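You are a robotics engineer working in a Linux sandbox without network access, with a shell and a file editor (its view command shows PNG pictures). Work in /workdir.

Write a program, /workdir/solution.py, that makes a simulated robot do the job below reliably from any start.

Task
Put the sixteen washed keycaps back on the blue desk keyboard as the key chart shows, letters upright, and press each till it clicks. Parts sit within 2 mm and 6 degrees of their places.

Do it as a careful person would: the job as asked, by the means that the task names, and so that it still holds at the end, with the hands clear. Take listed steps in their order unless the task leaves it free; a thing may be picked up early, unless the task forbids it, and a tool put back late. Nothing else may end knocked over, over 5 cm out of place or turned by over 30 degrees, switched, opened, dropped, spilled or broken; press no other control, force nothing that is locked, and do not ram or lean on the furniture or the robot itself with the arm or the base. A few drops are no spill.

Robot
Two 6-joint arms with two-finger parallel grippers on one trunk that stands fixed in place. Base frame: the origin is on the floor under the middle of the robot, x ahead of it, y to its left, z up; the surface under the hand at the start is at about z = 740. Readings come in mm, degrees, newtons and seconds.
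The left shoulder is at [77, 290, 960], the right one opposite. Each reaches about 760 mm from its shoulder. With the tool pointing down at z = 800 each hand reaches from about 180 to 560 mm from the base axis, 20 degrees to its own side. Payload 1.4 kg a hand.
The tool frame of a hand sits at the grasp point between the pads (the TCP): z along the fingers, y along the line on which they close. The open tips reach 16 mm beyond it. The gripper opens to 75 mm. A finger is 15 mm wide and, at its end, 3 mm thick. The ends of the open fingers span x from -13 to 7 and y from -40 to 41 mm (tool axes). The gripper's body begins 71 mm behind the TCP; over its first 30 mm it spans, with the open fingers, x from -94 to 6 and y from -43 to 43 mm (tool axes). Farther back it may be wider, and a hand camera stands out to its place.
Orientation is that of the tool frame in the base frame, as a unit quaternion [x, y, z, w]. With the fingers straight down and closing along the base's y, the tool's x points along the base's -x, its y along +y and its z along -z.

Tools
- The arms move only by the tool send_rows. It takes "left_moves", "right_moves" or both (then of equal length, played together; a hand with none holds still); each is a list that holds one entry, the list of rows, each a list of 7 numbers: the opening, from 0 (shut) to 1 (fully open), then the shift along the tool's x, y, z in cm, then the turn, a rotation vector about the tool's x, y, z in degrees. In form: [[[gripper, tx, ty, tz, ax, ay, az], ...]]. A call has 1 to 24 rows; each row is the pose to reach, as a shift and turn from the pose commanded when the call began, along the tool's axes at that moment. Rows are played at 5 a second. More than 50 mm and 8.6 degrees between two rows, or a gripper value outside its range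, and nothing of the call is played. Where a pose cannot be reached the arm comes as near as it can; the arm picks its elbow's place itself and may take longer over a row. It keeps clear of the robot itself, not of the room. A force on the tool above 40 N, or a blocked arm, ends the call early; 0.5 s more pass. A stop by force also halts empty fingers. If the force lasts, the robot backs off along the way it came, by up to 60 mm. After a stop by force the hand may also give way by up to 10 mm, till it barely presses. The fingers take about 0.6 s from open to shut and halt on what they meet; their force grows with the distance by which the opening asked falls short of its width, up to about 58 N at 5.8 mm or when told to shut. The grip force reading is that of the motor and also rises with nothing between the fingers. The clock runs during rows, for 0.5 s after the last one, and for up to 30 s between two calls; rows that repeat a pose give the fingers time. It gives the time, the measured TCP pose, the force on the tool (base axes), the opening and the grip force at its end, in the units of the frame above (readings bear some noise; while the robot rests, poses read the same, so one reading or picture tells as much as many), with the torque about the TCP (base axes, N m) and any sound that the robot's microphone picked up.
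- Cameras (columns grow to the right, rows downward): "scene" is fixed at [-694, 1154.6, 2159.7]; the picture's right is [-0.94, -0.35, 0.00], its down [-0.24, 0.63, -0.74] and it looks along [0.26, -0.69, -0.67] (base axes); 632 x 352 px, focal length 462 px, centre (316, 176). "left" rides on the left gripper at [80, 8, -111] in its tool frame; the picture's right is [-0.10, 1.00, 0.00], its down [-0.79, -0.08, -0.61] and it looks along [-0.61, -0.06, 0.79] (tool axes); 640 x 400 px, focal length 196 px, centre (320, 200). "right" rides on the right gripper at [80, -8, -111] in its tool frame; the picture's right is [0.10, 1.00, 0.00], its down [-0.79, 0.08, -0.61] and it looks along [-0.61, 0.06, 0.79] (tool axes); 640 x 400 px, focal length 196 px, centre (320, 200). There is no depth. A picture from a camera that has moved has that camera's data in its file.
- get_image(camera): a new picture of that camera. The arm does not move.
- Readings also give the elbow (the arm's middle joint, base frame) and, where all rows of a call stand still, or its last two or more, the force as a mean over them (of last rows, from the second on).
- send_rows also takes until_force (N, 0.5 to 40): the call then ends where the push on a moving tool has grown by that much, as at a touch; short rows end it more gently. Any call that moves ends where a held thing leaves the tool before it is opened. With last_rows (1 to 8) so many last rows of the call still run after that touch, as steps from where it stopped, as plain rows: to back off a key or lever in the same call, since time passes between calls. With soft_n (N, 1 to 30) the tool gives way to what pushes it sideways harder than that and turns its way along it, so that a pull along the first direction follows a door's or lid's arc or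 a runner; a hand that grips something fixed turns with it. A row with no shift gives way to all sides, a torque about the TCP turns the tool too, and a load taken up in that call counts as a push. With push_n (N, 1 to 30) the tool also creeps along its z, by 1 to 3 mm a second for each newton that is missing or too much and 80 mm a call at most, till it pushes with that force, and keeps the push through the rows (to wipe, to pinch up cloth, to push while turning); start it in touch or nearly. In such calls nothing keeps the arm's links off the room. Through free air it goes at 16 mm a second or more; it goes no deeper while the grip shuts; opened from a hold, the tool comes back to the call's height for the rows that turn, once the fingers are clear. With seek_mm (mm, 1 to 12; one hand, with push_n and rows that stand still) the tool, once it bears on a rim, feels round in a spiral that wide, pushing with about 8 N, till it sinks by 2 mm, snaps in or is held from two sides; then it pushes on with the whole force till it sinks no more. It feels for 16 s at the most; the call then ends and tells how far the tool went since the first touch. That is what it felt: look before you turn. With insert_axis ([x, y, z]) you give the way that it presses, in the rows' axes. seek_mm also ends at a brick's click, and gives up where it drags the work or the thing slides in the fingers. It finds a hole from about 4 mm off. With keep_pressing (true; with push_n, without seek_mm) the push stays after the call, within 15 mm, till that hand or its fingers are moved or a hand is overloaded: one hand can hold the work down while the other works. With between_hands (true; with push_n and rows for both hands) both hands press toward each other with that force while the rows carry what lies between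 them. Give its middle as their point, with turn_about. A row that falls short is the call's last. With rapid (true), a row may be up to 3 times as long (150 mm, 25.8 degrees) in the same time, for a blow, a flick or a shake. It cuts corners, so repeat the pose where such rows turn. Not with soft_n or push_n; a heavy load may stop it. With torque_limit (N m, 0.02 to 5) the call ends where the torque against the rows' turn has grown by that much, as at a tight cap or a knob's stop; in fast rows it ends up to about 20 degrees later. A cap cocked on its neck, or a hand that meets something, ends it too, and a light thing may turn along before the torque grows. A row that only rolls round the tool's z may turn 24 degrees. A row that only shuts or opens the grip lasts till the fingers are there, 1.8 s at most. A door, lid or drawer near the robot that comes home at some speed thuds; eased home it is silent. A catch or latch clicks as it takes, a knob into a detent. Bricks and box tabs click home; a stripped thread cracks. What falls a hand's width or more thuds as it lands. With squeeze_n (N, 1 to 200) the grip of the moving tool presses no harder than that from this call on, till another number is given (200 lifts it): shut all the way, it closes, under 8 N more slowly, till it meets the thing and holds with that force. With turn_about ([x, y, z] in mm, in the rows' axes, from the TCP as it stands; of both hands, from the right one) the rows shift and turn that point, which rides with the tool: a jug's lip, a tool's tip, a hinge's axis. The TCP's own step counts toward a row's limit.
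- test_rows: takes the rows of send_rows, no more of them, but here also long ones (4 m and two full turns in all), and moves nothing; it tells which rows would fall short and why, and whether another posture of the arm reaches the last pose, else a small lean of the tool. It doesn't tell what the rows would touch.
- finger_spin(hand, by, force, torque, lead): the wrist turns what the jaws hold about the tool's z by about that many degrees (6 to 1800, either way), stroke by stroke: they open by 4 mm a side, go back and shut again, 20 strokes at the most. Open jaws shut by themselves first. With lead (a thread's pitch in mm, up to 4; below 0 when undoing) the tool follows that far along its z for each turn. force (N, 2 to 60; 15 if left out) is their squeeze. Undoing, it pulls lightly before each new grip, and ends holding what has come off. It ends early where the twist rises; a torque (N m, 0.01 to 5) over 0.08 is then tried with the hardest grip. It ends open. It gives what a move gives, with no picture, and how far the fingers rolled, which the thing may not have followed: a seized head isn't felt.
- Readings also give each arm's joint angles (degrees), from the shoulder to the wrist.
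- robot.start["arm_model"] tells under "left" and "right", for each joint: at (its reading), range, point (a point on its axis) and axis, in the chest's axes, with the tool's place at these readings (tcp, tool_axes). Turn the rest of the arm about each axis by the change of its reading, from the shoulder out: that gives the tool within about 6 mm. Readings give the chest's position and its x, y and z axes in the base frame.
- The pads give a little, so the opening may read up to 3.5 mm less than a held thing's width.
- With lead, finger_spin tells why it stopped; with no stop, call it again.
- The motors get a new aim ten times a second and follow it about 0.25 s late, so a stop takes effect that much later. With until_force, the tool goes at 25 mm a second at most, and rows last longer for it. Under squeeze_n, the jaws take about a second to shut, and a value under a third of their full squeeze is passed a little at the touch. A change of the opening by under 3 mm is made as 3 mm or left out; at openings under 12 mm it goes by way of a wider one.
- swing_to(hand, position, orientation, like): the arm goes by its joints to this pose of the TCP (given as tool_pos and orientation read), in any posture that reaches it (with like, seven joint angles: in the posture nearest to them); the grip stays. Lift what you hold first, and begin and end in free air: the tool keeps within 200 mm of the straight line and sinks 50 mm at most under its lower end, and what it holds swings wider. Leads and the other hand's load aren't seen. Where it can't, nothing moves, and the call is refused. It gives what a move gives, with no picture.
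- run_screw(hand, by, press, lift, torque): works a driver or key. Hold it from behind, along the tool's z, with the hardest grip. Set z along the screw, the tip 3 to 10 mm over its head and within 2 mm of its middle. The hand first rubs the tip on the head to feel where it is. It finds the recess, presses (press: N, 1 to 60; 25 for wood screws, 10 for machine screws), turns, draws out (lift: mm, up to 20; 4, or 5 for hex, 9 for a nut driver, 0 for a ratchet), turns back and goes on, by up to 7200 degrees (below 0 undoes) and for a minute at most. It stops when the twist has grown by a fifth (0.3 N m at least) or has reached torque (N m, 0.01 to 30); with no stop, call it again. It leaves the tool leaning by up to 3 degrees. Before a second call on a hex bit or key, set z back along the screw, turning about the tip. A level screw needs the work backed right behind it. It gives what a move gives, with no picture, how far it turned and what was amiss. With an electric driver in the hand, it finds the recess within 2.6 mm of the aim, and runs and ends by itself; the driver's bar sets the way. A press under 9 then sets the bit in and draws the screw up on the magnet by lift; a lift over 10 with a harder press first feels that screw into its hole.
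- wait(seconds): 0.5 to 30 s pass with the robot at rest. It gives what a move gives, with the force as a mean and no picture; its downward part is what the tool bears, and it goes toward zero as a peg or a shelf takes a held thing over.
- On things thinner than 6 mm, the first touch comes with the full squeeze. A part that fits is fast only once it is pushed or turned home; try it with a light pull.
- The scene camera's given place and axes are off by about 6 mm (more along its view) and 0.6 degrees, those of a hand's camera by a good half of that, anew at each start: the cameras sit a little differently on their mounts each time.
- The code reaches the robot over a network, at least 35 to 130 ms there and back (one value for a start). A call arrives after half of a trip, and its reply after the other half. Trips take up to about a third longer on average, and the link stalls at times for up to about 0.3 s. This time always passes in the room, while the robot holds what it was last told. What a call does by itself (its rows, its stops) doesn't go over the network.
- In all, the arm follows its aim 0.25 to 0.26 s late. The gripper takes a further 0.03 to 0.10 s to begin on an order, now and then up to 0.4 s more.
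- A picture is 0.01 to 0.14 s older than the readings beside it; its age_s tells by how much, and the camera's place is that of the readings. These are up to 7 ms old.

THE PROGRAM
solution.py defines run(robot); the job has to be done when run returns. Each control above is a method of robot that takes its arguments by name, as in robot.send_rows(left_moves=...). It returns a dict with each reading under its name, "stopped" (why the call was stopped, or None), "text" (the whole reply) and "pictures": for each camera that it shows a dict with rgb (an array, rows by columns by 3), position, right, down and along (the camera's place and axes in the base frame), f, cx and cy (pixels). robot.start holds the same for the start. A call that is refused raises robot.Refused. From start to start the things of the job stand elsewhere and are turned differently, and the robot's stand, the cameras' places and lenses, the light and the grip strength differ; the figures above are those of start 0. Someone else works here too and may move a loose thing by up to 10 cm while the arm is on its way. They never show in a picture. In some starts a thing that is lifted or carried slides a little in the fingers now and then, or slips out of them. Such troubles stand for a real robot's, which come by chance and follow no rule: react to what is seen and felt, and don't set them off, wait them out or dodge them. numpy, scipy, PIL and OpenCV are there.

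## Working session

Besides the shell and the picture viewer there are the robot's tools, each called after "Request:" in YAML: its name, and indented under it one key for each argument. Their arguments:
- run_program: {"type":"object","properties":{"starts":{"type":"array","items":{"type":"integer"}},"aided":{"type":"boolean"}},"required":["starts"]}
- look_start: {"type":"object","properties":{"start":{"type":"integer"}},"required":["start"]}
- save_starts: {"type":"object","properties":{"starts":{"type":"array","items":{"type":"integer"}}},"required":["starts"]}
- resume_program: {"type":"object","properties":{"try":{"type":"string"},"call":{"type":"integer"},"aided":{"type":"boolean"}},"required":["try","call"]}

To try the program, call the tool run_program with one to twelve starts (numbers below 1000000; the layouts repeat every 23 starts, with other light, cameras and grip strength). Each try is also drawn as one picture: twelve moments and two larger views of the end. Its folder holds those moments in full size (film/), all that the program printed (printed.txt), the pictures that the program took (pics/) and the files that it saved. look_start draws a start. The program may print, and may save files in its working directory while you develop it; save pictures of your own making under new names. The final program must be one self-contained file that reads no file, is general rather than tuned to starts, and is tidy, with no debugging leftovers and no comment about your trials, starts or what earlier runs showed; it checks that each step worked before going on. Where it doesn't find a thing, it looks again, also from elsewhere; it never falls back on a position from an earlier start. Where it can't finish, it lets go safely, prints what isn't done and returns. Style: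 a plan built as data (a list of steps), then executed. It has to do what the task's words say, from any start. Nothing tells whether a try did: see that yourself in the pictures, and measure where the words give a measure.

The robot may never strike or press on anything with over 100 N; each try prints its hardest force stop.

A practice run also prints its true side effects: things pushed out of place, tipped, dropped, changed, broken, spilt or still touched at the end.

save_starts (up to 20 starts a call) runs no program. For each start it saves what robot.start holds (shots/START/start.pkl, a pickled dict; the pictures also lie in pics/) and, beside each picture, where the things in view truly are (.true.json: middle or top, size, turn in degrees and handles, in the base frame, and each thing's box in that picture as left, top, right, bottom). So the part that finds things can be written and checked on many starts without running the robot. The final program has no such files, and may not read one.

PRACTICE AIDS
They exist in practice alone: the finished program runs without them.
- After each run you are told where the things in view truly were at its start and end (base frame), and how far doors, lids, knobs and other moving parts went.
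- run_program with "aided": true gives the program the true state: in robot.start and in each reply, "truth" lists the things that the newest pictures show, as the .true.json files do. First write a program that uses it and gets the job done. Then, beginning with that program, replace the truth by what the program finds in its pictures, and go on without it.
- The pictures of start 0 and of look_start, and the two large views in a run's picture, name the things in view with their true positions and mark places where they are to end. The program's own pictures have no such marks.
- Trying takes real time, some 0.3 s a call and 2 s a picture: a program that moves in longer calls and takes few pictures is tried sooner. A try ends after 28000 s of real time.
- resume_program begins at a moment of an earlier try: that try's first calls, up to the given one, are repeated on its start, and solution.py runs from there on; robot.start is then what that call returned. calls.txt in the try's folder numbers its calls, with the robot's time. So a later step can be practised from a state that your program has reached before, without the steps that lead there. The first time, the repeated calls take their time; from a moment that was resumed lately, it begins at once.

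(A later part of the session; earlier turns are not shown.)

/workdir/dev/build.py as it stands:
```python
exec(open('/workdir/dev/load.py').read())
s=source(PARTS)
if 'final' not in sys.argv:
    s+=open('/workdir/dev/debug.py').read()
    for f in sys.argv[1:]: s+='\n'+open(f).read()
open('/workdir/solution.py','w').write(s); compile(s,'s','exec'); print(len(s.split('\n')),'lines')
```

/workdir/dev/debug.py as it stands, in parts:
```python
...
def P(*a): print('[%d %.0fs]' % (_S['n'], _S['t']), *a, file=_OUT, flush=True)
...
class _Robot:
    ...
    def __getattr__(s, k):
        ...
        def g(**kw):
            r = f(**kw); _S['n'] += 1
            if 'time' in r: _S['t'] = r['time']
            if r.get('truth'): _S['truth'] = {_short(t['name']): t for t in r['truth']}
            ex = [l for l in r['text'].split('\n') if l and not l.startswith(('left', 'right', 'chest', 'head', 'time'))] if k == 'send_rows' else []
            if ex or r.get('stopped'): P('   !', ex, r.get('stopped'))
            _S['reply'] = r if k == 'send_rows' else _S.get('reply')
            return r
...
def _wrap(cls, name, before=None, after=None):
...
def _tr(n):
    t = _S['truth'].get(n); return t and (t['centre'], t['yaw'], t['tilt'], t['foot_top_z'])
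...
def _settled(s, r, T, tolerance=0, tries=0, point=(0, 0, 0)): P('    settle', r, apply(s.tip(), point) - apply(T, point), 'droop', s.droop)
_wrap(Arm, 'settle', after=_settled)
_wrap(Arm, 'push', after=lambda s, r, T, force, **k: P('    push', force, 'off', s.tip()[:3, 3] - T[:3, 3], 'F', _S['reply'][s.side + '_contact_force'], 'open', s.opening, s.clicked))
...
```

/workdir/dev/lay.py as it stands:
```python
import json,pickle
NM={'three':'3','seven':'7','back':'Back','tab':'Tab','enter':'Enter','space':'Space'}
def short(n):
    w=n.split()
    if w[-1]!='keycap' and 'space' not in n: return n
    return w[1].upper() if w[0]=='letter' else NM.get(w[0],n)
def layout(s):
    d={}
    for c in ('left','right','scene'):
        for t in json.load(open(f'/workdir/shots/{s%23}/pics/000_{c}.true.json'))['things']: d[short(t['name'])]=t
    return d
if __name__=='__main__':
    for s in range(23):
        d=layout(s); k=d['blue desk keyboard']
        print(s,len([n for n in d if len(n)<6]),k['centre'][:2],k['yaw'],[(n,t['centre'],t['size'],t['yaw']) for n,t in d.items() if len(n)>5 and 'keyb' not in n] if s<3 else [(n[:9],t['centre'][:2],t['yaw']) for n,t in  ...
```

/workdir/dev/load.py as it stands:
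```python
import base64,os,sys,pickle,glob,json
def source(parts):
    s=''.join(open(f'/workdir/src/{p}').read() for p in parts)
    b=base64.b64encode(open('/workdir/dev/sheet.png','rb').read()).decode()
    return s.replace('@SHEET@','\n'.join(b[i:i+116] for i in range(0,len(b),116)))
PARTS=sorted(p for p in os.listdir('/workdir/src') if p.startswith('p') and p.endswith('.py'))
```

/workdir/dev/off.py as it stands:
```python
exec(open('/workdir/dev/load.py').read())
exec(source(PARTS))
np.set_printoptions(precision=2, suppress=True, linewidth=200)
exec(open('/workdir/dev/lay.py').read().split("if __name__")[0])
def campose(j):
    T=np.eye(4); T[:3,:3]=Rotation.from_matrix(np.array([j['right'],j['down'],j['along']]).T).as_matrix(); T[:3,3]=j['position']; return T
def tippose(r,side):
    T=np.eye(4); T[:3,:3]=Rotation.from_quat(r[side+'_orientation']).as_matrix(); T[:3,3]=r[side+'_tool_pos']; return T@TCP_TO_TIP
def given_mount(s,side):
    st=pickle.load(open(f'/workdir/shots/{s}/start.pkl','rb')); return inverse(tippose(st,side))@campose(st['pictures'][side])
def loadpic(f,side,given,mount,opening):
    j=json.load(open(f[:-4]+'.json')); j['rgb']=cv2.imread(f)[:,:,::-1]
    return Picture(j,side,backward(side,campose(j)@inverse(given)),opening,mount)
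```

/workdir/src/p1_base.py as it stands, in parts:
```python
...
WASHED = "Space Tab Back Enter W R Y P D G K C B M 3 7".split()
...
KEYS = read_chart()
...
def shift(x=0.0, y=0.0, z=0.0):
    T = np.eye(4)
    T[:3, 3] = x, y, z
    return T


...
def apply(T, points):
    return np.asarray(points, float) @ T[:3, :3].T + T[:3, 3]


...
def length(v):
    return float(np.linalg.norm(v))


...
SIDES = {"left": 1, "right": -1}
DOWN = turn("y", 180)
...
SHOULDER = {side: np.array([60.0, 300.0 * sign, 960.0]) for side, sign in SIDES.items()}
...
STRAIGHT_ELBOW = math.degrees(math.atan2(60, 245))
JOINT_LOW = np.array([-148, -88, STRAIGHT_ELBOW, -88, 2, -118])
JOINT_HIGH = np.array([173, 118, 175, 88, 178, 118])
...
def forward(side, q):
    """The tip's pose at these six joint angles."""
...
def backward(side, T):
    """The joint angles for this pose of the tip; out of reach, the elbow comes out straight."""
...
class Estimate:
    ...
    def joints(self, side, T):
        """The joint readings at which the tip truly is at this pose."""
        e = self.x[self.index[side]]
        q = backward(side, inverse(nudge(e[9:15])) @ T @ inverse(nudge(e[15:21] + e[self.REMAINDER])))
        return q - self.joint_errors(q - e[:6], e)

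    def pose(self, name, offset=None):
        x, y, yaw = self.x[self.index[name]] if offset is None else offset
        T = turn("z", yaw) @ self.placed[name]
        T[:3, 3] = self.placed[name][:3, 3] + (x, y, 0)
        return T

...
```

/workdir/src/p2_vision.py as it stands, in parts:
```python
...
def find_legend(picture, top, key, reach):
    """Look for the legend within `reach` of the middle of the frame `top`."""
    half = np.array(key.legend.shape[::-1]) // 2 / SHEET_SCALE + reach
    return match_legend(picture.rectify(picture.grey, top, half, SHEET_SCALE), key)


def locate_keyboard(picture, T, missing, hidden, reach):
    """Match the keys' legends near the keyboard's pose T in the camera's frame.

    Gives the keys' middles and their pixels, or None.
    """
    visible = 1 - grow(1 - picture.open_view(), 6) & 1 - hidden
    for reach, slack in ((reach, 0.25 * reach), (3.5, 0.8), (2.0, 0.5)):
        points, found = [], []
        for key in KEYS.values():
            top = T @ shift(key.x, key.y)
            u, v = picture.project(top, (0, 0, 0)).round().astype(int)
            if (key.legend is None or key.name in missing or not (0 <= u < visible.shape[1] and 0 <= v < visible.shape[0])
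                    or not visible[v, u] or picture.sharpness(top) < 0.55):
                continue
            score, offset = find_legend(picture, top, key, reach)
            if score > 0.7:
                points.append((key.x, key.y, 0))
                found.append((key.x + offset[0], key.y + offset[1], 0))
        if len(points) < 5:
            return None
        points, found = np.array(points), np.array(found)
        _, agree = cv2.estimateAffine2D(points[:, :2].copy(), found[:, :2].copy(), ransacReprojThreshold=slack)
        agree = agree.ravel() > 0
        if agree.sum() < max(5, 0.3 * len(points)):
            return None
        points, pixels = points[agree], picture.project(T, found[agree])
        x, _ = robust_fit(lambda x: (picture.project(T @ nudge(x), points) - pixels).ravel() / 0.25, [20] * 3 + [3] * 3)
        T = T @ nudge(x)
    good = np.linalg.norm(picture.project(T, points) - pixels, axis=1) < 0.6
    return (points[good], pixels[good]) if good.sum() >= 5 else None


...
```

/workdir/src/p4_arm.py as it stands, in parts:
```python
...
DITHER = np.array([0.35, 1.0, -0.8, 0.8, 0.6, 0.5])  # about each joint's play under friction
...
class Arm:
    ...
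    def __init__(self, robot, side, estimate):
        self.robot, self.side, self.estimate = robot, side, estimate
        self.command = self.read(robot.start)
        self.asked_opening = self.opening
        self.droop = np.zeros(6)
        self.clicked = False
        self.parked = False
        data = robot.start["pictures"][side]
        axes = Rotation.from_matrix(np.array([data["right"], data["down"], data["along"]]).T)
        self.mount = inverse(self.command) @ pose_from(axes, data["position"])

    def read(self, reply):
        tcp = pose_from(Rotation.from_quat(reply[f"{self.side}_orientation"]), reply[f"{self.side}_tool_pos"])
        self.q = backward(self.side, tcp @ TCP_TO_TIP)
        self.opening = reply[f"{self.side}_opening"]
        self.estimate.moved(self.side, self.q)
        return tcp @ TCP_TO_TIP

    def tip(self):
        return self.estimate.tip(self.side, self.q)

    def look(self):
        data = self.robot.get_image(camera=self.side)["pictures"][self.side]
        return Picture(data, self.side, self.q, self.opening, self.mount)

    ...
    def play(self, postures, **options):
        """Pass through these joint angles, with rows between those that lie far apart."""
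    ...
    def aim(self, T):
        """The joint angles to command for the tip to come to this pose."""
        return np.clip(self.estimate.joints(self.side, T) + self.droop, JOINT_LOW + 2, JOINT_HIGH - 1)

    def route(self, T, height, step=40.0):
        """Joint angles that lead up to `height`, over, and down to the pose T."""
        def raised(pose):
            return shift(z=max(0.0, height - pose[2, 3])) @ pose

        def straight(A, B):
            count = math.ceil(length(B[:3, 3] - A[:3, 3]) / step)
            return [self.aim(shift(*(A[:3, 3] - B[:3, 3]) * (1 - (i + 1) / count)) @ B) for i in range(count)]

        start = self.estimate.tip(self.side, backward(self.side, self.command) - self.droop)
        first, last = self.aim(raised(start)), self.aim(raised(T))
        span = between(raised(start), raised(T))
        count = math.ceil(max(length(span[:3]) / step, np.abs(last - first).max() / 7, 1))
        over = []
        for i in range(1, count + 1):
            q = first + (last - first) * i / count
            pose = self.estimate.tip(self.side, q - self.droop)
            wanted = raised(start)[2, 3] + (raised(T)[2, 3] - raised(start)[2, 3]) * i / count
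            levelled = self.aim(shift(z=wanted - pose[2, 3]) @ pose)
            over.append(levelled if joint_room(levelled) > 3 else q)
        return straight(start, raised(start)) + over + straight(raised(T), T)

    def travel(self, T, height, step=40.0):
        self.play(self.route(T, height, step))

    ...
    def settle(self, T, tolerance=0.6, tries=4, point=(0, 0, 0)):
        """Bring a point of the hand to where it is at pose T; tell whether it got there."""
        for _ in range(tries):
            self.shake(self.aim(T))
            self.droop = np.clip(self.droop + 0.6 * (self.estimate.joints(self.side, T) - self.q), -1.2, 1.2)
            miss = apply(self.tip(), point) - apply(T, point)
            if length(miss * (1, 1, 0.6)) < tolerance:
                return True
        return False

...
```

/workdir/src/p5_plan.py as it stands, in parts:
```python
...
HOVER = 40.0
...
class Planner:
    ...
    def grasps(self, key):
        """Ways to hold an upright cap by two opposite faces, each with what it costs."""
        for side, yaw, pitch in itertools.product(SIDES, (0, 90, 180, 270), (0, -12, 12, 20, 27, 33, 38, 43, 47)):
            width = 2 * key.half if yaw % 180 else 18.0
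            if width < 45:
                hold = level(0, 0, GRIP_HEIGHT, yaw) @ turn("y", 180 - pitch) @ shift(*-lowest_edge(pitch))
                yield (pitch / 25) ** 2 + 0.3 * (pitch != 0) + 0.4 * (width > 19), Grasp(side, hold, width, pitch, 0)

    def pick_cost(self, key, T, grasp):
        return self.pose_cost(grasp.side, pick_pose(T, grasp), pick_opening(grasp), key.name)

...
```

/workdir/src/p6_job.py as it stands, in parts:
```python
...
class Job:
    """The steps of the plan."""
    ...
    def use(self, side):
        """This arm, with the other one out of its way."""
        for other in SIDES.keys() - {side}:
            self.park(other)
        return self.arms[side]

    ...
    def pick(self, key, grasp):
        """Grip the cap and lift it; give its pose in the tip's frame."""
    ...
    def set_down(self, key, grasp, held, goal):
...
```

```bash
cd /workdir; python3 - <<'E'
p='src/p2_vision.py'; s=open(p).read()
s=s.replace('''        points, found = [], []
        for key in KEYS.values():''','''        points, found, tried = [], [], 0
        for key in KEYS.values():''')
s=s.replace('''            score, offset = find_legend(picture, top, key, reach)
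''','''            score, offset = find_legend(picture, top, key, reach)
            tried += 1
''')
s=s.replace('''    return (points[good], pixels[good]) if good.sum() >= 5 else None''','''    return (points[good], pixels[good]) if good.sum() >= max(5, 0.65 * tried) else None''')
open(p,'w').write(s)
p='src/p4_arm.py'; s=open(p).read()
s=s.replace("self.droop = np.zeros(6)","self.droop = np.zeros(3)")
s=s.replace('''        return np.clip(self.estimate.joints(self.side, T) + self.droop, JOINT_LOW + 2, JOINT_HIGH - 1)
''','''        return np.clip(self.estimate.joints(self.side, shift(*-self.droop) @ T), JOINT_LOW + 2, JOINT_HIGH - 1)

    def aimed(self, q):
        """The pose to which the tip comes when these joint angles are commanded."""
        return shift(*self.droop) @ self.estimate.tip(self.side, q)
''')
s=s.replace("start = self.estimate.tip(self.side, backward(self.side, self.command) - self.droop)","start = self.aimed(backward(self.side, self.command))")
s=s.replace("pose = self.estimate.tip(self.side, q - self.droop)","pose = self.aimed(q)")
s=s.replace('''            self.droop = np.clip(self.droop + 0.6 * (self.estimate.joints(self.side, T) - self.q), -1.2, 1.2)
            miss = apply(self.tip(), point) - apply(T, point)
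''','''            miss = apply(self.tip(), point) - apply(T, point)
            self.droop = np.clip(self.droop + miss * (0.8 if length(miss) > 2.5 else 0.4), -10, 10)
''')
open(p,'w').write(s)
p='dev/debug.py'; s=open(p).read()
s=s.replace("'head', 'time'))]","'head', 'time', 'stops so'))]")
s=s.replace("_wrap(Arm, 'settle'","""def _shook(s, r, q, amplitude=1.6, **k): _LOG.append(dict(k='shake', n=_S['n'], side=s.side, cmd=q, q=s.q, amp=amplitude, joints=_S['reply'][s.side + '_joint angles']))
_wrap(Arm, 'shake', after=_shook)
_wrap(Arm, 'settle'""")
open(p,'w').write(s)
E
cat > dev/x1.py <<'E'
def trials(job):
    global CARRY_SQUEEZE, GRIP_HEIGHT
    sc, pl = job.scene, job.planner
    params = itertools.cycle([(4, 6), (10, 6), (25, 6), (10, 3), (58, 6), (25, 3), (4, 3)]); done = 0
    for name in [n for n in WASHED if KEYS[n].half < 30] * 2:
        key = KEYS[name]
        if name not in sc.lying or done >= 14: continue
        if min(pl.pick_cost(key, sc.pose(name), g) for c, g in pl.grasps(key) if g.pitch == 0 and g.width == 18) > 0.7: continue
        CARRY_SQUEEZE, GRIP_HEIGHT = next(params); _S['step'] = name
        c, g = min(((pl.pick_cost(key, sc.pose(name), g), g) for c, g in pl.grasps(key) if g.pitch == 0 and g.width == 18), key=lambda x: x[0])
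        arm = job.arms[g.side]; stage = 'pick'; done += 1; o = []
        try:
            held = job.pick(key, g); goal = sc.pose(name); T = arm.tip(); stage = 'carry'; o.append((arm.opening, _S['reply'][g.side + '_grip_force']))
            d = SHOULDER[g.side][:2] - T[:2, 3]; d = np.array([d[1], -d[0]]) / length(d) * 60 * SIDES[g.side] * -1
            for i in range(2):
                arm.travel(shift(*d) @ T, 0, step=25); arm.travel(T, 0, step=25); o.append(arm.opening)
            stage = 'down'; job.set_down(key, g, held, goal); P('RESULT', name, CARRY_SQUEEZE, GRIP_HEIGHT, 'ok', o)
        except Trouble as e:
            o.append((arm.opening, _S['reply'][g.side + '_grip_force'])); arm.travel(shift(z=HOVER) @ arm.tip(), 0); arm.look()
            P('RESULT', name, CARRY_SQUEEZE, GRIP_HEIGHT, stage, e, o, _tr(name)); sc.lying.discard(name)
_plan = make_plan
def make_plan(): return _plan()[:5] + [(trials,)]
E
python3 dev/build.py dev/x1.py
```

```text
1449 lines
```

Request:
run_program:
  starts: [3,9,12]
  aided: true

```text
start 3: the program ran to its end; ended at 321 s after 183 calls; force stops 0; side effects: none; picture: runs/016_start3/film.png
truly, at the start (base frame, mm): blue desk keyboard middle [417.0, 1.0, 753.0], turned -90.0 degrees; three keycap middle [217.0, -55.0, 745.0], turned -117.0 degrees; seven keycap middle [585.0, 22.0, 745.0], turned 131.0 degrees; back keycap middle [582.0, -154.0, 745.0], turned 110.0 degrees; tab keycap middle [217.0, 17.0, 745.0], turned 179.0 degrees; letter w keycap middle [336.0, -309.0, 745.0], turned 26.0 degrees; letter r keycap middle [301.0, 18.0, 745.0], turned 87.0 degrees; letter y keycap middle [234.0, 60.0, 745.0], turned -81.0 degrees; letter p keycap middle [407.0, -339.0, 745.0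], turned -21.0 degrees; letter d keycap middle [295.0, 77.0, 745.0], turned 153.0 degrees; letter g keycap middle [448.0, -239.0, 745.0], turned 78.0 degrees; letter k keycap middle [579.0, -90.0, 745.0], turned -53.0 degrees; enter keycap middle [309.0, -140.0, 745.0], turned 173.0 degrees; letter c keycap middle [234.0, 233.0, 745.0], turned -130.0 degrees; letter b keycap middle [516.0, 158.0, 745.0], turned 131.0 degrees; letter m keycap middle [637.0, 200.0, 745.0], turned -65.0 degrees
truly, at the end (base frame, mm): blue desk keyboard middle [417.0, 1.0, 753.0], turned -90.0 degrees; three keycap middle [217.0, -55.0, 745.0], turned -117.0 degrees; seven keycap middle [585.0, 22.0, 745.0], turned 131.0 degrees; back keycap middle [582.0, -154.0, 745.0], turned 110.0 degrees; tab keycap middle [217.0, 17.0, 745.0], turned 179.0 degrees; letter w keycap middle [336.0, -309.0, 745.0], turned 26.0 degrees; letter r keycap middle [302.0, 18.0, 745.0], turned 89.0 degrees; letter y keycap middle [201.0, 38.0, 745.0], turned -79.0 degrees; letter p keycap middle [407.0, -339.0, 745.0], turned -21.0 degrees; letter d keycap middle [298.0, 81.0, 745.0], turned 152.0 degrees; letter g keycap middle [448.0, -239.0, 745.0], turned 78.0 degrees; letter k keycap middle [579.0, -90.0, 745.0], turned -53.0 degrees; enter keycap middle [325.0, -66.0, 745.0], turned -151.0 degrees; letter c keycap middle [234.0, 233.0, 745.0], turned -130.0 degrees; letter b keycap middle [516.0, 158.0, 745.0], turned 131.0 degrees; letter m keycap middle [637.0, 200.0, 745.0], turned -65.0 degrees

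start 9: the program ran to its end; ended at 691 s after 382 calls; force stops 0; side effects: none; picture: runs/016_start9/film.png
truly, at the start (base frame, mm): blue desk keyboard middle [428.0, -19.0, 753.0], turned -90.0 degrees; three keycap middle [320.0, -181.0, 745.0], turned -167.0 degrees; seven keycap middle [338.0, -84.0, 745.0], turned 75.0 degrees; back keycap middle [497.0, -370.0, 745.0], turned 158.0 degrees; tab keycap middle [606.0, -275.0, 745.0], turned 15.0 degrees; letter w keycap middle [400.0, -349.0, 745.0], turned 13.0 degrees; letter r keycap middle [575.0, 35.0, 745.0], turned 157.0 degrees; letter y keycap middle [606.0, 172.0, 745.0], turned -141.0 degrees; letter p keycap middle [308.0, -40.0, 745.0], turned 161.0 degrees; letter d keycap middle [270.0, -41.0, 745.0], turned 80.0 degrees; letter g keycap middle [277.0, -234.0, 745.0], turned 14.0 degrees; letter k keycap middle [436.0, -226.0, 745.0], turned -161.0 degrees; enter keycap middle [490.0, 194.0, 745.0], turned -159.0 degrees; letter c keycap middle [566.0, 205.0, 745.0], turned 106.0 degrees; letter b keycap middle [555.0, -197.0, 745.0], turned -149.0 degrees; letter m keycap middle [301.0, -119.0, 745.0], turned -166.0 degrees
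truly, at the end (base frame, mm): blue desk keyboard middle [444.0, -45.0, 753.0], turned -90.0 degrees; three keycap middle [343.0, -232.0, 748.0], turned -63.0 degrees; seven keycap middle [340.0, -82.0, 745.0], turned 76.0 degrees; back keycap middle [497.0, -370.0, 745.0], turned 158.0 degrees; tab keycap middle [606.0, -275.0, 745.0], turned 15.0 degrees; letter w keycap middle [400.0, -349.0, 745.0], turned 13.0 degrees; letter r keycap middle [575.0, 35.0, 745.0], turned 157.0 degrees; letter y keycap middle [606.0, 172.0, 745.0], turned -141.0 degrees; letter p keycap middle [308.0, -43.0, 745.0], turned 160.0 degrees; letter d keycap middle [289.0, 448.0, 745.0], turned 179.0 degrees; letter k keycap middle [443.0, -224.0, 745.0], turned -161.0 degrees; enter keycap middle [495.0, 193.0, 745.0], turned -161.0 degrees; letter c keycap middle [566.0, 205.0, 745.0], turned 106.0 degrees; letter b keycap middle [555.0, -197.0, 745.0], turned -149.0 degrees; letter m keycap middle [299.0, -121.0, 745.0], turned -165.0 degrees; space bar middle [562.0, -115.0, 745.0], turned -36.0 degrees

start 12: the program ran to its end; ended at 722 s after 401 calls; force stops 0; side effects: none; picture: runs/016_start12/film.png
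truly, at the start (base frame, mm): blue desk keyboard middle [422.0, -50.0, 753.0], turned -90.0 degrees; three keycap middle [306.0, -244.0, 745.0], turned -151.0 degrees; seven keycap middle [263.0, 127.0, 745.0], turned 122.0 degrees; back keycap middle [559.0, -205.0, 745.0], turned -68.0 degrees; tab keycap middle [389.0, -249.0, 745.0], turned -69.0 degrees; letter w keycap middle [341.0, -346.0, 745.0], turned -136.0 degrees; letter r keycap middle [272.0, 176.0, 745.0], turned -128.0 degrees; letter y keycap middle [305.0, 122.0, 745.0], turned 162.0 degrees; letter p keycap middle [270.0, -78.0, 745.0], turned 166.0 degrees; letter d keycap middle [480.0, 227.0, 745.0], turned 145.0 degrees; letter g keycap middle [432.0, -257.0, 745.0], turned 55.0 degrees; letter k keycap middle [476.0, -263.0, 745.0], turned 146.0 degrees; enter keycap middle [517.0, -77.0, 745.0], turned 168.0 degrees; letter c keycap middle [314.0, -50.0, 745.0], turned 133.0 degrees; letter b keycap middle [245.0, -30.0, 745.0], turned -3.0 degrees; letter m keycap middle [611.0, 128.0, 745.0], turned -29.0 degrees
truly, at the end (base frame, mm): blue desk keyboard middle [422.0, -50.0, 753.0], turned -90.0 degrees; three keycap middle [306.0, -244.0, 745.0], turned -151.0 degrees; seven keycap middle [263.0, 127.0, 745.0], turned 123.0 degrees; back keycap middle [563.0, -202.0, 745.0], turned -73.0 degrees; tab keycap middle [391.0, -248.0, 745.0], turned -68.0 degrees; letter w keycap middle [343.0, -346.0, 745.0], turned -136.0 degrees; letter r keycap middle [270.0, 176.0, 745.0], turned -126.0 degrees; letter y keycap middle [305.0, 124.0, 745.0], turned 166.0 degrees; letter p keycap middle [271.0, -79.0, 745.0], turned 166.0 degrees; letter d keycap middle [480.0, 227.0, 745.0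], turned 145.0 degrees; letter g keycap middle [435.0, -256.0, 745.0], turned 53.0 degrees; letter k keycap middle [478.0, -263.0, 745.0], turned 145.0 degrees; enter keycap middle [517.0, -77.0, 745.0], turned 168.0 degrees; letter c keycap middle [314.0, -49.0, 745.0], turned 135.0 degrees; letter b keycap middle [289.0, -440.0, 745.0], turned -89.0 degrees; letter m keycap middle [611.0, 128.0, 745.0], turned -29.0 degrees
```

```bash
cd /workdir; for d in runs/016_*; do echo $d; grep "RESULT\|done\|Error" $d/out.txt | cut -c1-200; done
```

```text
runs/016_start12
[77 122s] RESULT Tab 4 6 ok [(15.1, 7.0), 15.1, 15.1]
[102 167s] RESULT Back 10 6 ok [(15.1, 12.5), 15.1, 15.1]
[116 199s] RESULT W 25 6 pick it slipped from the fingers [(0.0, 37.5)] ([343.0, -346.0, 745.0], -136.0, 0, [740.0, 751.0])
[142 246s] RESULT R 10 3 ok [(16.6, 10.9), 16.6, 16.6]
[171 293s] RESULT Y 58 6 ok [(14.6, 52.8), 14.6, 14.6]
[189 324s] RESULT P 25 3 pick it slipped from the fingers [(0.0, 0.1)] ([271.0, -79.0, 745.0], 166.0, 0, [740.0, 751.0])
[217 381s] RESULT G 4 3 ok [(17.2, 6.0), 17.2, 17.2]
[250 440s] RESULT K 4 6 ok [(15.3, 7.2), 15.3, 15.3]
[277 493s] RESULT C 10 6 ok [(15.1, 9.8), 15.1, 15.1]
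[298 536s] RESULT B 25 6 carry the arm could not go there [(14.6, 21.2), (14.6, 21.3)] ([208.0, -4.0, 817.0], -3.0, 1, [812.0, 823.0])
[322 577s] RESULT 7 10 3 ok [(16.9, 7.9), 16.9, 16.9]
[346 619s] RESULT Tab 58 6 ok [(14.6, 53.0), 14.6, 14.6]
[375 674s] RESULT Back 25 3 ok [(16.4, 26.3), 16.4, 16.4]
[401 722s] RESULT R 4 3 ok [(16.6, 5.0), 16.6, 16.6]
[401 722s] done real 424
runs/016_start3
[78 123s] RESULT Enter 4 6 ok [(15.5, 5.9), 15.5, 15.5]
[93 155s] RESULT R 10 6 pick it slipped from the fingers [(0.0, 0.5)] ([301.0, 18.0, 745.0], 88.0, 0, [740.0, 751.0])
[110 185s] RESULT Y 25 6 carry the arm could not go there [(14.8, 21.6), (14.8, 21.5)] ([201.0, 38.0, 816.0], -81.0, 2, [810.0, 822.0])
[134 226s] RESULT D 10 3 ok [(16.6, 10.0), 16.6, 16.6]
[140 238s] RESULT Enter 58 6 pick it is not where it was [(27.4, 0.0)] ([325.0, -66.0, 745.0], -151.0, 0, [740.0, 751.0])
[166 286s] RESULT R 25 3 ok [(16.6, 23.6), 16.6, 16.6]
[183 321s] RESULT D 4 3 pick it slipped from the fingers [(0.0, 0.1)] ([298.0, 81.0, 745.0], 152.0, 0, [740.0, 751.0])
[183 321s] done real 174
runs/016_start9
[76 123s] RESULT Enter 4 6 ok [(15.5, 4.7), 15.5, 15.5]
[100 166s] RESULT P 10 6 ok [(14.8, 10.2), 14.8, 14.8]
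[116 193s] RESULT D 25 6 carry the arm could not go there [(14.6, 23.4), (14.6, 23.7)] ([226.0, -60.0, 808.0], 80.0, 2, [802.0, 813.0])
[142 244s] RESULT G 10 3 ok [(16.7, 7.1), 16.7, 16.7]
[157 273s] RESULT K 58 6 pick it is not where it was [(27.0, 0.0)] ([443.0, -224.0, 745.0], -161.0, 0, [740.0, 751.0])
[177 320s] RESULT B 25 3 pick no good grip on it [(27.0, 0.1)] ([555.0, -197.0, 745.0], -149.0, 0, [740.0, 751.0])
[201 362s] RESULT M 4 3 ok [(16.7, 6.0), 16.7, 16.7]
[216 395s] RESULT 3 4 6 pick it slipped from the fingers [(5.6, 0.1)] ([343.0, -232.0, 748.0], -63.0, 104, [738.0, 758.0])
[240 440s] RESULT 7 10 6 ok [(14.2, 7.8), 14.2, 14.2]
[279 511s] RESULT Enter 25 6 ok [(14.8, 23.6), 14.8, 14.8]
[305 560s] RESULT P 10 3 ok [(16.9, 6.1), 16.9, 16.9]
[335 612s] RESULT G 58 6 ok [(14.8, 51.4), 14.8, 14.8]
[357 646s] RESULT M 25 3 ok [(16.6, 25.1), 16.4, 16.4]
[382 691s] RESULT 7 4 3 ok [(16.7, 7.0), 16.7, 16.7]
[382 691s] done real 479
```

```bash
cd /workdir; grep -h "  ! " runs/016_*/out.txt | cut -c1-260; awk '/RESULT G 10/,/RESULT B 25/' runs/016_start9/out.txt | cut -c1-160;  grep -h "held \[" runs/016_*/out.txt | cut -c1-140 | head -20
```

```text
[114 198s]    ! ['stopped in row 2 (right hand): the held thing left the tool; the commanded pose is now the measured one'] stopped in row 2 (right hand): the held thing left the tool; the commanded pose is now the measured one
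[187 323s]    ! ['stopped in row 1 (left hand): the held thing left the tool; the commanded pose is now the measured one'] stopped in row 1 (left hand): the held thing left the tool; the commanded pose is now the measured one
[324 584s]    ! ['heard: thud'] None
[91 154s]    ! ['stopped in row 5 (left hand): the held thing left the tool; the commanded pose is now the measured one'] stopped in row 5 (left hand): the held thing left the tool; the commanded pose is now the measured one
[181 320s]    ! ['stopped in row 6 (left hand): the held thing left the tool; the commanded pose is now the measured one'] stopped in row 6 (left hand): the held thing left the tool; the commanded pose is now the measured one
[214 394s]    ! ['stopped in row 7 (right hand): the held thing left the tool; the commanded pose is now the measured one'] stopped in row 7 (right hand): the held thing left the tool; the commanded pose is now the measured one
[242 448s]    ! ['heard: thud'] None
[142 244s] RESULT G 10 3 ok [(16.7, 7.1), 16.7, 16.7]
[142 244s]   pick K right p0 s0 w18 y90 [ 424. -225.  740.] -159
[147 259s]     see keyboard 10 True tip change [-0.66 -0.58  1.01] 0.19 deg
[147 259s]     see K 4 True tip change [-0.16 -0.14 -0.18] 0.47 deg
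[148 262s]     settle True [-0.31  0.25 -1.41] droop [-1.02 -0.14 -0.38]
[149 262s]     see keyboard 8 True tip change [0.08 0.08 0.02] 0.03 deg
[149 262s]     see K 4 True tip change [-0.03 -0.04 -0.04] 0.27 deg
[150 266s]     settle True [-0.51  0.16 -0.56] droop [-1.22 -0.08 -0.6 ]
[151 266s]     see keyboard 8 True tip change [ 0.55  0.06 -0.28] 0.08 deg
[151 266s]     see K 4 True tip change [ 0.05 -0.    0.03] 0.20 deg
[155 270s]     see keyboard 8 True tip change [0.54 0.26 0.49] 0.12 deg
[155 270s]     see K 4 True tip change [ 7.95 -0.96  0.  ] 0.59 deg
[155 270s]   X pick Moved it is not where it was
[157 273s] RESULT K 58 6 pick it is not where it was [(27.0, 0.0)] ([443.0, -224.0, 745.0], -161.0, 0, [740.0, 751.0])
[157 273s]   pick B right p0 s0 w18 y-90 [ 542. -195.  740.] -148
[161 283s]     see B 4 True tip change [-0.78 -1.85  0.59] 0.03 deg
[162 287s]     settle True [-0.1   0.19 -1.58] droop [-1.26 -0.   -1.24]
[163 287s]     see B 4 True tip change [-0.12  0.08 -0.04] 0.25 deg
[166 297s]     settle False [-0.68 -0.45 -1.91] droop [-0.16  0.8  -0.68]
[167 297s]     see B 4 True tip change [0.4  0.08 0.02] 0.21 deg
[170 308s]     settle False [ 1.49 -0.28  2.47] droop [-0.09  0.83 -0.31]
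[171 308s]     see B 4 True tip change [ 0.41  0.64 -0.28] 0.31 deg
[174 318s]     settle False [-0.84 -0.1  -1.61] droop [-0.91  0.55 -1.44]
[175 318s]     see B 4 True tip change [-0.05 -0.45  0.31] 0.06 deg
[175 318s]   X pick Trouble no good grip on it
[177 320s] RESULT B 25 3 pick no good grip on it [(27.0, 0.1)] ([555.0, -197.0, 745.0], -149.0, 0, [740.0, 751.0])
[65 102s]     held [-2.14  0.25 -0.35  1.83  8.36  0.63] open 15.1 cost 0.57 ([391.0, -248.0, 780.0], -69.0, 0, [775.0, 786.0])
[90 148s]     held [ 1.5  -0.52 -0.35 -2.32 -7.77  2.06] open 15.1 cost 0.43 ([556.0, -205.0, 771.0], -68.0, 1, [765.0, 776.0])
[131 230s]     held [ 0.21  0.04 -0.08 -4.31 -1.74 -1.06] open 16.6 cost 0.31 ([270.0, 178.0, 780.0], -128.0, 1, [774.0, 785.0])
[160 277s]     held [ 0.48  1.27 -1.47 -6.66 -3.11 -2.62] open 14.6 cost 0.28 ([305.0, 123.0, 778.0], 162.0, 2, [772.0, 784.0])
[205 362s]     held [-1.34  0.64  1.25  2.97  7.87  2.66] open 17.2 cost 0.18 ([430.0, -257.0, 778.0], 55.0, 0, [772.0, 784.0])
[238 421s]     held [-0.23 -0.3   0.06 -1.38 -7.81  1.12] open 15.3 cost 0.14 ([474.0, -264.0, 776.0], 146.0, 0, [770.0, 782.0])
[266 478s]     held [ 0.07  0.67 -0.38 -4.61 -0.65 -0.57] open 15.1 cost 0.30 ([312.0, -48.0, 776.0], 133.0, 1, [770.0, 781.0])
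[295 534s]     held [-0.39 -0.59 -1.48 -7.16  1.51  1.19] open 14.6 cost 0.11 ([244.0, -31.0, 779.0], -3.0, 1, [773.0, 784.0])
[311 562s]     held [-0.02  0.02  0.58 -0.83 -4.04 -0.7 ] open 16.9 cost 0.26 ([262.0, 129.0, 780.0], 122.0, 1, [774.0, 786.0])
[335 603s]     held [-0.41  0.34 -1.49  1.71 10.57  0.28] open 14.6 cost 0.52 ([388.0, -249.0, 779.0], -68.0, 0, [773.0, 785.0])
[364 659s]     held [ 1.67 -0.94 -0.47 -4.62 -9.15  3.12] open 16.4 cost 0.40 ([563.0, -203.0, 782.0], -70.0, 1, [776.0, 788.0])
[390 706s]     held [ 0.14 -0.52 -0.08 -3.43 -1.03 -1.32] open 16.6 cost 0.30 ([268.0, 178.0, 780.0], -128.0, 0, [775.0, 786.0])
[67 107s]     held [ 0.98 -0.02  0.51 -3.61 -4.92 -0.13] open 15.5 cost 0.47 ([306.0, -143.0, 780.0], 172.0, 1, [774.0, 786.0])
[107 183s]     held [-0.13  0.15 -1.04  1.89  5.06  0.8 ] open 14.8 cost 0.20 ([233.0, 62.0, 780.0], -80.0, 2, [774.0, 785.0])
[123 211s]     held [-0.05  0.14 -0.08  0.96 -2.75 -0.72] open 16.6 cost 0.18 ([293.0, 79.0, 779.0], 154.0, 2, [773.0, 785.0])
[155 270s]     held [-0.46  0.3  -0.08 -1.06 -7.06 -0.92] open 16.6 cost 0.23 ([299.0, 20.0, 777.0], 88.0, 1, [771.0, 782.0])
[64 103s]     held [ 2.51 -0.28  0.51  0.17 -5.38 -0.08] open 15.5 cost 0.51 ([485.0, 195.0, 774.0], -160.0, 1, [768.0, 780.0])
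[89 150s]     held [ 0.14  0.24 -1.04 -6.85 -1.08 -0.01] open 14.8 cost 0.14 ([307.0, -39.0, 775.0], 161.0, 1, [769.0, 781.0])
[113 191s]     held [ 0.41  0.29 -1.48  0.92 -6.57 -2.27] open 14.6 cost 0.17 ([269.0, -38.0, 775.0], 80.0, 1, [769.0, 781.0])
[131 228s]     held [ 0.08  0.38  0.14 -3.69 -1.31 -0.26] open 16.7 cost 0.11 ([276.0, -234.0, 782.0], 14.0, 0, [776.0, 787.0])
```

```bash
cd /workdir; cat > /tmp/t7.py <<'E'
exec(open('/workdir/dev/off.py').read())
R=[]
for d in glob.glob('runs/016_*'):
    L=[e for e in pickle.load(open(d+'/log.pkl','rb')) if e['k']=='shake' and e['amp']==1.6]
    for a,e in zip(L,L[1:]):
        if a['side']!=e['side']: continue
        dp=forward(e['side'],e['q'])[:3,3]-forward(e['side'],e['cmd'])[:3,3]
        R.append((e['cmd'][2]-STRAIGHT_ELBOW,*(e['q']-e['cmd']),*dp,*(a['q']-e['cmd']),int(d.split('start')[1]),e['side']=='left'))
R=np.array(R); print(len(R))
for lo,hi in ((0,30),(30,45),(45,60),(60,90),(90,180)):
    r=R[(R[:,0]>=lo)&(R[:,0]<hi)]; print(lo,len(r),'mean',r[:,1:10].mean(0),'sd',r[:,1:10].std(0))
for j in range(6):
    x=np.clip(R[:,10+j],-1,1); print(j,'corr with start offset',np.polyfit(x,R[:,1+j],1),np.percentile(R[:,1+j],[5,25,50,75,95]))
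for s in (3,9,12):
  for l in (0,1):
    r=R[(R[:,16]==s)&(R[:,17]==l)]; print(s,l,len(r),r[:,1:10].mean(0),r[:,1:10].std(0))
E
python3 /tmp/t7.py
```

```text
199
0 0 mean [nan nan nan nan nan nan nan nan nan] sd [nan nan nan nan nan nan nan nan nan]
30 9 mean [ 0.15 -0.2   1.06 -0.26  0.58  0.22 -3.9  -1.68 -2.49] sd [0.1  0.17 0.52 0.29 0.23 0.14 1.32 0.58 1.28]
45 33 mean [ 0.04  0.16  0.32 -0.22  0.2  -0.07 -0.81  1.03 -2.46] sd [0.23 0.41 0.43 0.36 0.23 0.18 2.49 1.21 3.39]
60 61 mean [-0.1   0.26  0.03 -0.03  0.03 -0.04 -0.61 -0.33 -1.87] sd [0.27 0.26 0.22 0.33 0.13 0.18 1.74 2.25 1.81]
90 96 mean [-0.09  0.24  0.02  0.02  0.11 -0.08 -0.32  0.34 -1.18] sd [0.24 0.46 0.25 0.46 0.2  0.2  1.62 1.74 2.18]
0 corr with start offset [ 0.23 -0.05] [-0.55 -0.13 -0.01  0.08  0.28]
1 corr with start offset [0.09 0.22] [-0.37 -0.02  0.15  0.42  1.07]
2 corr with start offset [0.19 0.17] [-0.32 -0.13  0.05  0.22  0.87]
3 corr with start offset [ 0.16 -0.1 ] [-0.84 -0.27 -0.01  0.19  0.6 ]
4 corr with start offset [0.21 0.1 ] [-0.15 -0.02  0.06  0.21  0.63]
5 corr with start offset [ 0.14 -0.04] [-0.36 -0.19 -0.03  0.08  0.32]
3 0 6 [-0.01  0.07  0.03  0.01 -0.04 -0.07 -0.5  -0.24 -0.39] [0.07 0.15 0.16 0.15 0.09 0.1  0.86 0.65 0.71]
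3 1 28 [-0.04  0.28 -0.17  0.37  0.13  0.01 -0.54  1.51 -0.86] [0.11 0.22 0.2  0.28 0.11 0.12 0.7  0.74 0.84]
9 0 49 [ 0.02  0.09 -0.01  0.13 -0.01 -0.06 -0.78 -0.2  -0.52] [0.09 0.16 0.18 0.22 0.08 0.13 0.68 0.9  1.08]
9 1 31 [ 0.12  0.16  0.3  -0.03  0.15  0.08 -2.17  0.95 -2.35] [0.19 0.27 0.36 0.26 0.27 0.16 2.19 0.87 2.15]
12 0 52 [-0.15  0.05  0.34 -0.26  0.23 -0.05 -0.51 -1.86 -1.53] [0.34 0.43 0.5  0.34 0.27 0.26 2.62 1.92 2.46]
12 1 33 [-0.24  0.67  0.04 -0.36  0.13 -0.2   0.61  2.03 -3.84] [0.23 0.49 0.21 0.53 0.2  0.17 1.63 1.18 3.02]/tmp/t7.py:11: RuntimeWarning: Mean of empty slice.
  r=R[(R[:,0]>=lo)&(R[:,0]<hi)]; print(lo,len(r),'mean',r[:,1:10].mean(0),'sd',r[:,1:10].std(0))
numpy/_core/_methods.py:136: RuntimeWarning: invalid value encountered in divide
  ret = um.true_divide(
numpy/_core/_methods.py:222: RuntimeWarning: Degrees of freedom <= 0 for slice
  ret = _var(a, axis=axis, dtype=dtype, out=out, ddof=ddof,
numpy/_core/_methods.py:180: RuntimeWarning: invalid value encountered in divide
  arrmean = um.true_divide(arrmean, div, out=arrmean,
numpy/_core/_methods.py:211: RuntimeWarning: invalid value encountered in divide
  ret = um.true_divide(
```

```bash
cd /workdir; cat > dev/x2.py <<'E'
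def run(robot):
    robot = _Robot(robot); job = Job(robot); R = []
    arm = job.use('left')
    for T in (shift(330, 200, 830) @ DOWN, shift(540, 250, 830) @ DOWN):
        arm.travel(T, 830); q0 = backward('left', arm.command)
        seq = list(np.arange(0, 2.6, .25)) + list(np.arange(2.25, -2.6, -.25)) + [0, 0, 0]
        P('pose', q0)
        for a in seq:
            arm.play([q0 + a * np.sign(DITHER)] * 1); P('%.2f' % a, (arm.q - q0) * np.sign(DITHER), _S['reply']['left_contact_force'])
E
python3 dev/build.py dev/x2.py
```

```text
1436 lines
```

Request:
run_program:
  starts: [12]

```text
start 12: the program ran to its end; ended at 61 s after 71 calls; force stops 0; side effects: none; picture: runs/017_start12/film.png
truly, at the start (base frame, mm): blue desk keyboard middle [422.0, -50.0, 753.0], turned -90.0 degrees; three keycap middle [306.0, -244.0, 745.0], turned -151.0 degrees; seven keycap middle [263.0, 127.0, 745.0], turned 122.0 degrees; back keycap middle [559.0, -205.0, 745.0], turned -68.0 degrees; tab keycap middle [389.0, -249.0, 745.0], turned -69.0 degrees; letter w keycap middle [341.0, -346.0, 745.0], turned -136.0 degrees; letter r keycap middle [272.0, 176.0, 745.0], turned -128.0 degrees; letter y keycap middle [305.0, 122.0, 745.0], turned 162.0 degrees; letter p keycap middle [270.0, -78.0, 745.0], turned 166.0 degrees; letter d keycap middle [480.0, 227.0, 745.0], turned 145.0 degrees; letter g keycap middle [432.0, -257.0, 745.0], turned 55.0 degrees; letter k keycap middle [476.0, -263.0, 745.0], turned 146.0 degrees; enter keycap middle [517.0, -77.0, 745.0], turned 168.0 degrees; letter c keycap middle [314.0, -50.0, 745.0], turned 133.0 degrees; letter b keycap middle [245.0, -30.0, 745.0], turned -3.0 degrees; letter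 m keycap middle [611.0, 128.0, 745.0], turned -29.0 degrees
truly, at the end (base frame, mm): blue desk keyboard middle [422.0, -50.0, 753.0], turned -90.0 degrees; three keycap middle [306.0, -244.0, 745.0], turned -151.0 degrees; seven keycap middle [263.0, 127.0, 745.0], turned 122.0 degrees; back keycap middle [559.0, -205.0, 745.0], turned -68.0 degrees; tab keycap middle [389.0, -249.0, 745.0], turned -69.0 degrees; letter w keycap middle [341.0, -346.0, 745.0], turned -136.0 degrees; letter r keycap middle [272.0, 176.0, 745.0], turned -128.0 degrees; letter y keycap middle [305.0, 122.0, 745.0], turned 162.0 degrees; letter p keycap middle [270.0, -78.0, 745.0], turned 166.0 degrees; letter d keycap middle [480.0, 227.0, 745.0], turned 145.0 degrees; letter g keycap middle [432.0, -257.0, 745.0], turned 55.0 degrees; letter k keycap middle [476.0, -263.0, 745.0], turned 146.0 degrees; enter keycap middle [517.0, -77.0, 745.0], turned 168.0 degrees; letter c keycap middle [314.0, -50.0, 745.0], turned 133.0 degrees; letter b keycap middle [245.0, -30.0, 745.0], turned -3.0 degrees; letter m keycap middle [611.0, 128.0, 745.0], turned -29.0 degrees
```

```bash
cd /workdir; cut -c1-110 runs/017_start12/out.txt
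```

```text
[2 4s] pose [ 17.56  20.05 112.56  47.39  90.    17.56]
[3 5s] 0.00 [-0.33 -1.26 -0.22  0.43 -0.41 -0.09] [0.1, -0.1, 1.7]
[4 6s] 0.25 [-0.11 -0.97 -0.36  0.33 -0.15 -0.11] [-1.2, -0.1, 0.8]
[5 6s] 0.50 [ 0.04 -0.34 -0.16  0.58  0.11 -0.07] [-3.6, 2.0, -0.1]
[6 7s] 0.75 [ 0.19 -0.18 -0.01  0.57  0.11 -0.04] [-5.6, 2.6, 0.2]
[7 8s] 1.00 [0.71 0.13 0.19 0.56 0.44 0.25] [-3.5, 1.9, -0.9]
[8 9s] 1.25 [0.88 0.58 0.7  0.92 0.58 0.77] [-2.9, 2.5, -0.1]
[9 10s] 1.50 [1.14 0.63 0.76 0.93 0.94 0.8 ] [-2.0, 0.4, 0.5]
[10 10s] 1.75 [1.25 1.09 1.05 1.24 0.9  1.15] [-3.5, 1.2, -1.1]
[11 11s] 2.00 [1.56 1.02 1.13 1.17 1.33 1.34] [-1.7, 1.6, 0.6]
[12 12s] 2.25 [1.74 1.44 1.47 1.65 1.5  1.65] [-4.2, 2.7, -0.4]
[13 13s] 2.50 [1.87 1.73 1.81 1.84 1.57 1.55] [-3.0, 2.4, -0.2]
[14 14s] 2.25 [1.95 1.76 2.01 2.01 1.57 1.63] [-0.4, 1.1, 0.0]
[15 15s] 2.00 [1.92 1.72 1.94 1.88 1.61 1.6 ] [0.8, 0.9, -0.1]
[16 15s] 1.75 [1.77 1.74 1.97 1.88 1.61 1.45] [2.1, -0.3, 1.1]
[17 16s] 1.50 [1.71 1.71 1.94 1.87 1.61 1.5 ] [0.0, -1.8, 0.3]
[18 17s] 1.25 [1.36 1.61 1.81 1.78 1.4  1.26] [2.6, -0.7, 0.0]
[19 18s] 1.00 [1.38 1.63 1.31 1.24 1.4  1.29] [5.0, -3.9, 0.2]
[20 18s] 0.75 [1.07 1.61 1.18 1.31 1.22 1.2 ] [2.2, -0.9, -2.2]
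[21 19s] 0.50 [0.87 1.21 0.82 0.95 1.12 1.11] [6.9, -2.4, -0.8]
[22 20s] 0.25 [0.44 1.13 0.73 0.87 0.55 0.45] [3.2, -1.7, -0.1]
[23 21s] 0.00 [0.14 0.69 0.33 0.58 0.66 0.49] [2.7, -1.5, -0.9]
[24 22s] -0.25 [0.14 0.69 0.33 0.58 0.66 0.49] [2.8, -1.5, -0.9]
[25 22s] -0.50 [-0.27  0.36  0.08  0.26  0.19 -0.27] [3.7, -1.9, 0.1]
[26 23s] -0.75 [-0.75 -0.12 -0.61 -0.59 -0.33 -0.41] [3.2, -1.1, -0.3]
[27 24s] -1.00 [-0.77 -0.02 -0.5  -0.47 -0.36 -0.42] [3.4, -1.1, -0.5]
[28 25s] -1.25 [-1.23 -0.55 -1.05 -1.09 -0.78 -1.11] [5.1, -1.8, 0.1]
[29 26s] -1.50 [-1.2  -0.44 -0.94 -0.95 -0.7  -1.08] [3.9, -1.7, -0.1]
[30 26s] -1.75 [-1.5  -0.77 -1.24 -1.3  -1.19 -1.04] [4.0, -1.9, -0.7]
[31 27s] -2.00 [-1.61 -0.98 -1.33 -1.28 -1.16 -1.26] [4.6, -2.4, -1.3]
[32 28s] -2.25 [-2.04 -1.44 -1.89 -1.86 -1.63 -1.9 ] [7.0, -3.1, -0.6]
[33 29s] -2.50 [-2.16 -1.45 -2.08 -1.92 -1.66 -2.02] [4.1, -1.6, -0.5]
[34 29s] 0.00 [-0.16 -1.05 -1.02 -0.51 -0.19 -0.39] [-4.3, 1.8, -0.3]
[35 30s] 0.00 [-0.19 -1.05 -1.01 -0.54 -0.3  -0.42] [-3.5, 1.9, 0.1]
[36 31s] 0.00 [-0.18 -1.02 -0.98 -0.53 -0.3  -0.41] [-3.9, 1.6, 0.9]
[37 34s] pose [ 5.43 76.05 15.76 87.   90.    5.43]
[38 35s] 0.00 [ 0.26 -2.16 -2.25 -1.79 -0.05  0.49] [-3.6, -0.2, 1.9]
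[39 36s] 0.25 [ 0.29  0.88 -0.5   0.71 -0.21  0.51] [1.1, 0.0, -2.1]
[40 37s] 0.50 [ 0.46  0.47 -1.2  -0.7   0.02  0.58] [0.7, -0.3, -1.4]
[41 38s] 0.75 [ 0.51  0.58 -2.91 -0.1   0.11  0.63] [5.1, 0.6, -3.5]
[42 38s] 1.00 [ 0.8  -1.84 -4.6  -2.23  0.3   0.68] [1.6, -0.1, -0.1]
[43 39s] 1.25 [ 1.04 -1.98 -4.91 -2.14  0.51  0.69] [-0.5, 0.9, -0.1]
[44 40s] 1.50 [ 1.2  -1.23 -4.11 -1.37  0.77  1.09] [5.0, 0.5, -2.0]
[45 41s] 1.75 [ 1.64 -0.78 -2.92 -0.66  1.35  1.3 ] [-1.3, 0.6, -0.2]
[46 42s] 2.00 [ 1.76 -1.7  -6.13 -2.27  1.38  1.43] [-7.1, 1.3, 0.1]
[47 42s] 2.25 [ 2.12 -1.18 -3.69 -1.06  1.93  2.12] [1.3, 0.0, 0.0]
[48 43s] 2.50 [ 2.18 -0.53 -3.7  -0.47  1.77  2.09] [-5.2, 1.0, 1.5]
[49 44s] 2.25 [ 2.2  -1.44 -2.6  -1.59  1.72  2.06] [-2.3, 0.3, 1.0]
[50 45s] 2.00 [2.08 1.23 2.   1.62 1.78 2.07] [-3.8, 0.2, 1.0]
[51 46s] 1.75 [ 1.93 -1.06 -1.65 -0.33  1.74  2.03] [-3.7, -0.6, 1.8]
[52 47s] 1.50 [ 1.81 -1.92 -1.97 -1.3   1.7   2.01] [-1.9, -0.6, 3.0]
[53 47s] 1.25 [1.5  0.06 2.   0.99 1.41 1.36] [-1.8, 0.2, 2.3]
[54 48s] 1.00 [1.43 0.65 2.   0.87 1.47 1.29] [-1.6, 0.0, 0.9]
[55 49s] 0.75 [ 1.14 -0.69 -0.57 -0.28  1.22  1.35] [-1.9, -0.7, 1.5]
[56 50s] 0.50 [ 0.73 -1.5  -1.31 -1.16  0.98  1.17] [-1.9, -0.1, 0.8]
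[57 50s] 0.25 [ 0.51 -0.2   2.    0.48  0.77  0.72] [-1.5, -0.5, 2.2]
[58 51s] 0.00 [ 0.28 -0.22  2.    0.6   0.75  0.49] [-1.5, 0.4, 1.7]
[59 52s] -0.25 [-0.01 -0.48  2.    0.24  0.21 -0.01] [-1.6, -1.1, 2.2]
[60 53s] -0.50 [-0.23 -0.54  2.    0.28 -0.02  0.  ] [-1.8, 0.8, 1.6]
[61 54s] -0.75 [-0.52 -2.02 -0.32 -1.05 -0.23 -0.4 ] [-1.6, -0.1, 1.1]
[62 54s] -1.00 [-0.72 -0.86  2.    0.35 -0.27 -0.59] [-1.6, -1.1, 1.7]
[63 55s] -1.25 [-0.9  -0.56  2.    0.15 -0.4  -0.66] [-1.4, 0.1, 1.6]
[64 56s] -1.50 [-1.2  -1.94  0.28 -1.26 -1.03 -1.16] [-1.3, -0.1, 1.5]
[65 57s] -1.75 [-1.37 -2.47 -0.46 -1.37 -1.05 -1.21] [-1.3, -0.3, 2.7]
[66 58s] -2.00 [-1.53 -1.27  2.   -0.34 -1.39 -1.47] [0.3, -0.8, 2.3]
[67 58s] -2.25 [-1.8  -0.94  2.   -0.45 -1.54 -1.62] [-0.6, -0.5, 2.0]
[68 59s] -2.50 [-2.13 -2.13  0.04 -1.7  -2.   -1.93] [-1.9, -0.2, 1.8]
[69 60s] 0.00 [-0.17 -1.06 -1.71 -1.9  -0.36 -0.51] [0.2, 1.1, 0.2]
[70 61s] 0.00 [-0.13 -1.4  -2.37 -2.33 -0.35 -0.58] [0.2, 1.1, -0.4]
[71 61s] 0.00 [-0.12 -1.07 -1.7  -1.99 -0.35 -0.57] [-0.5, 0.6, -0.2]
```

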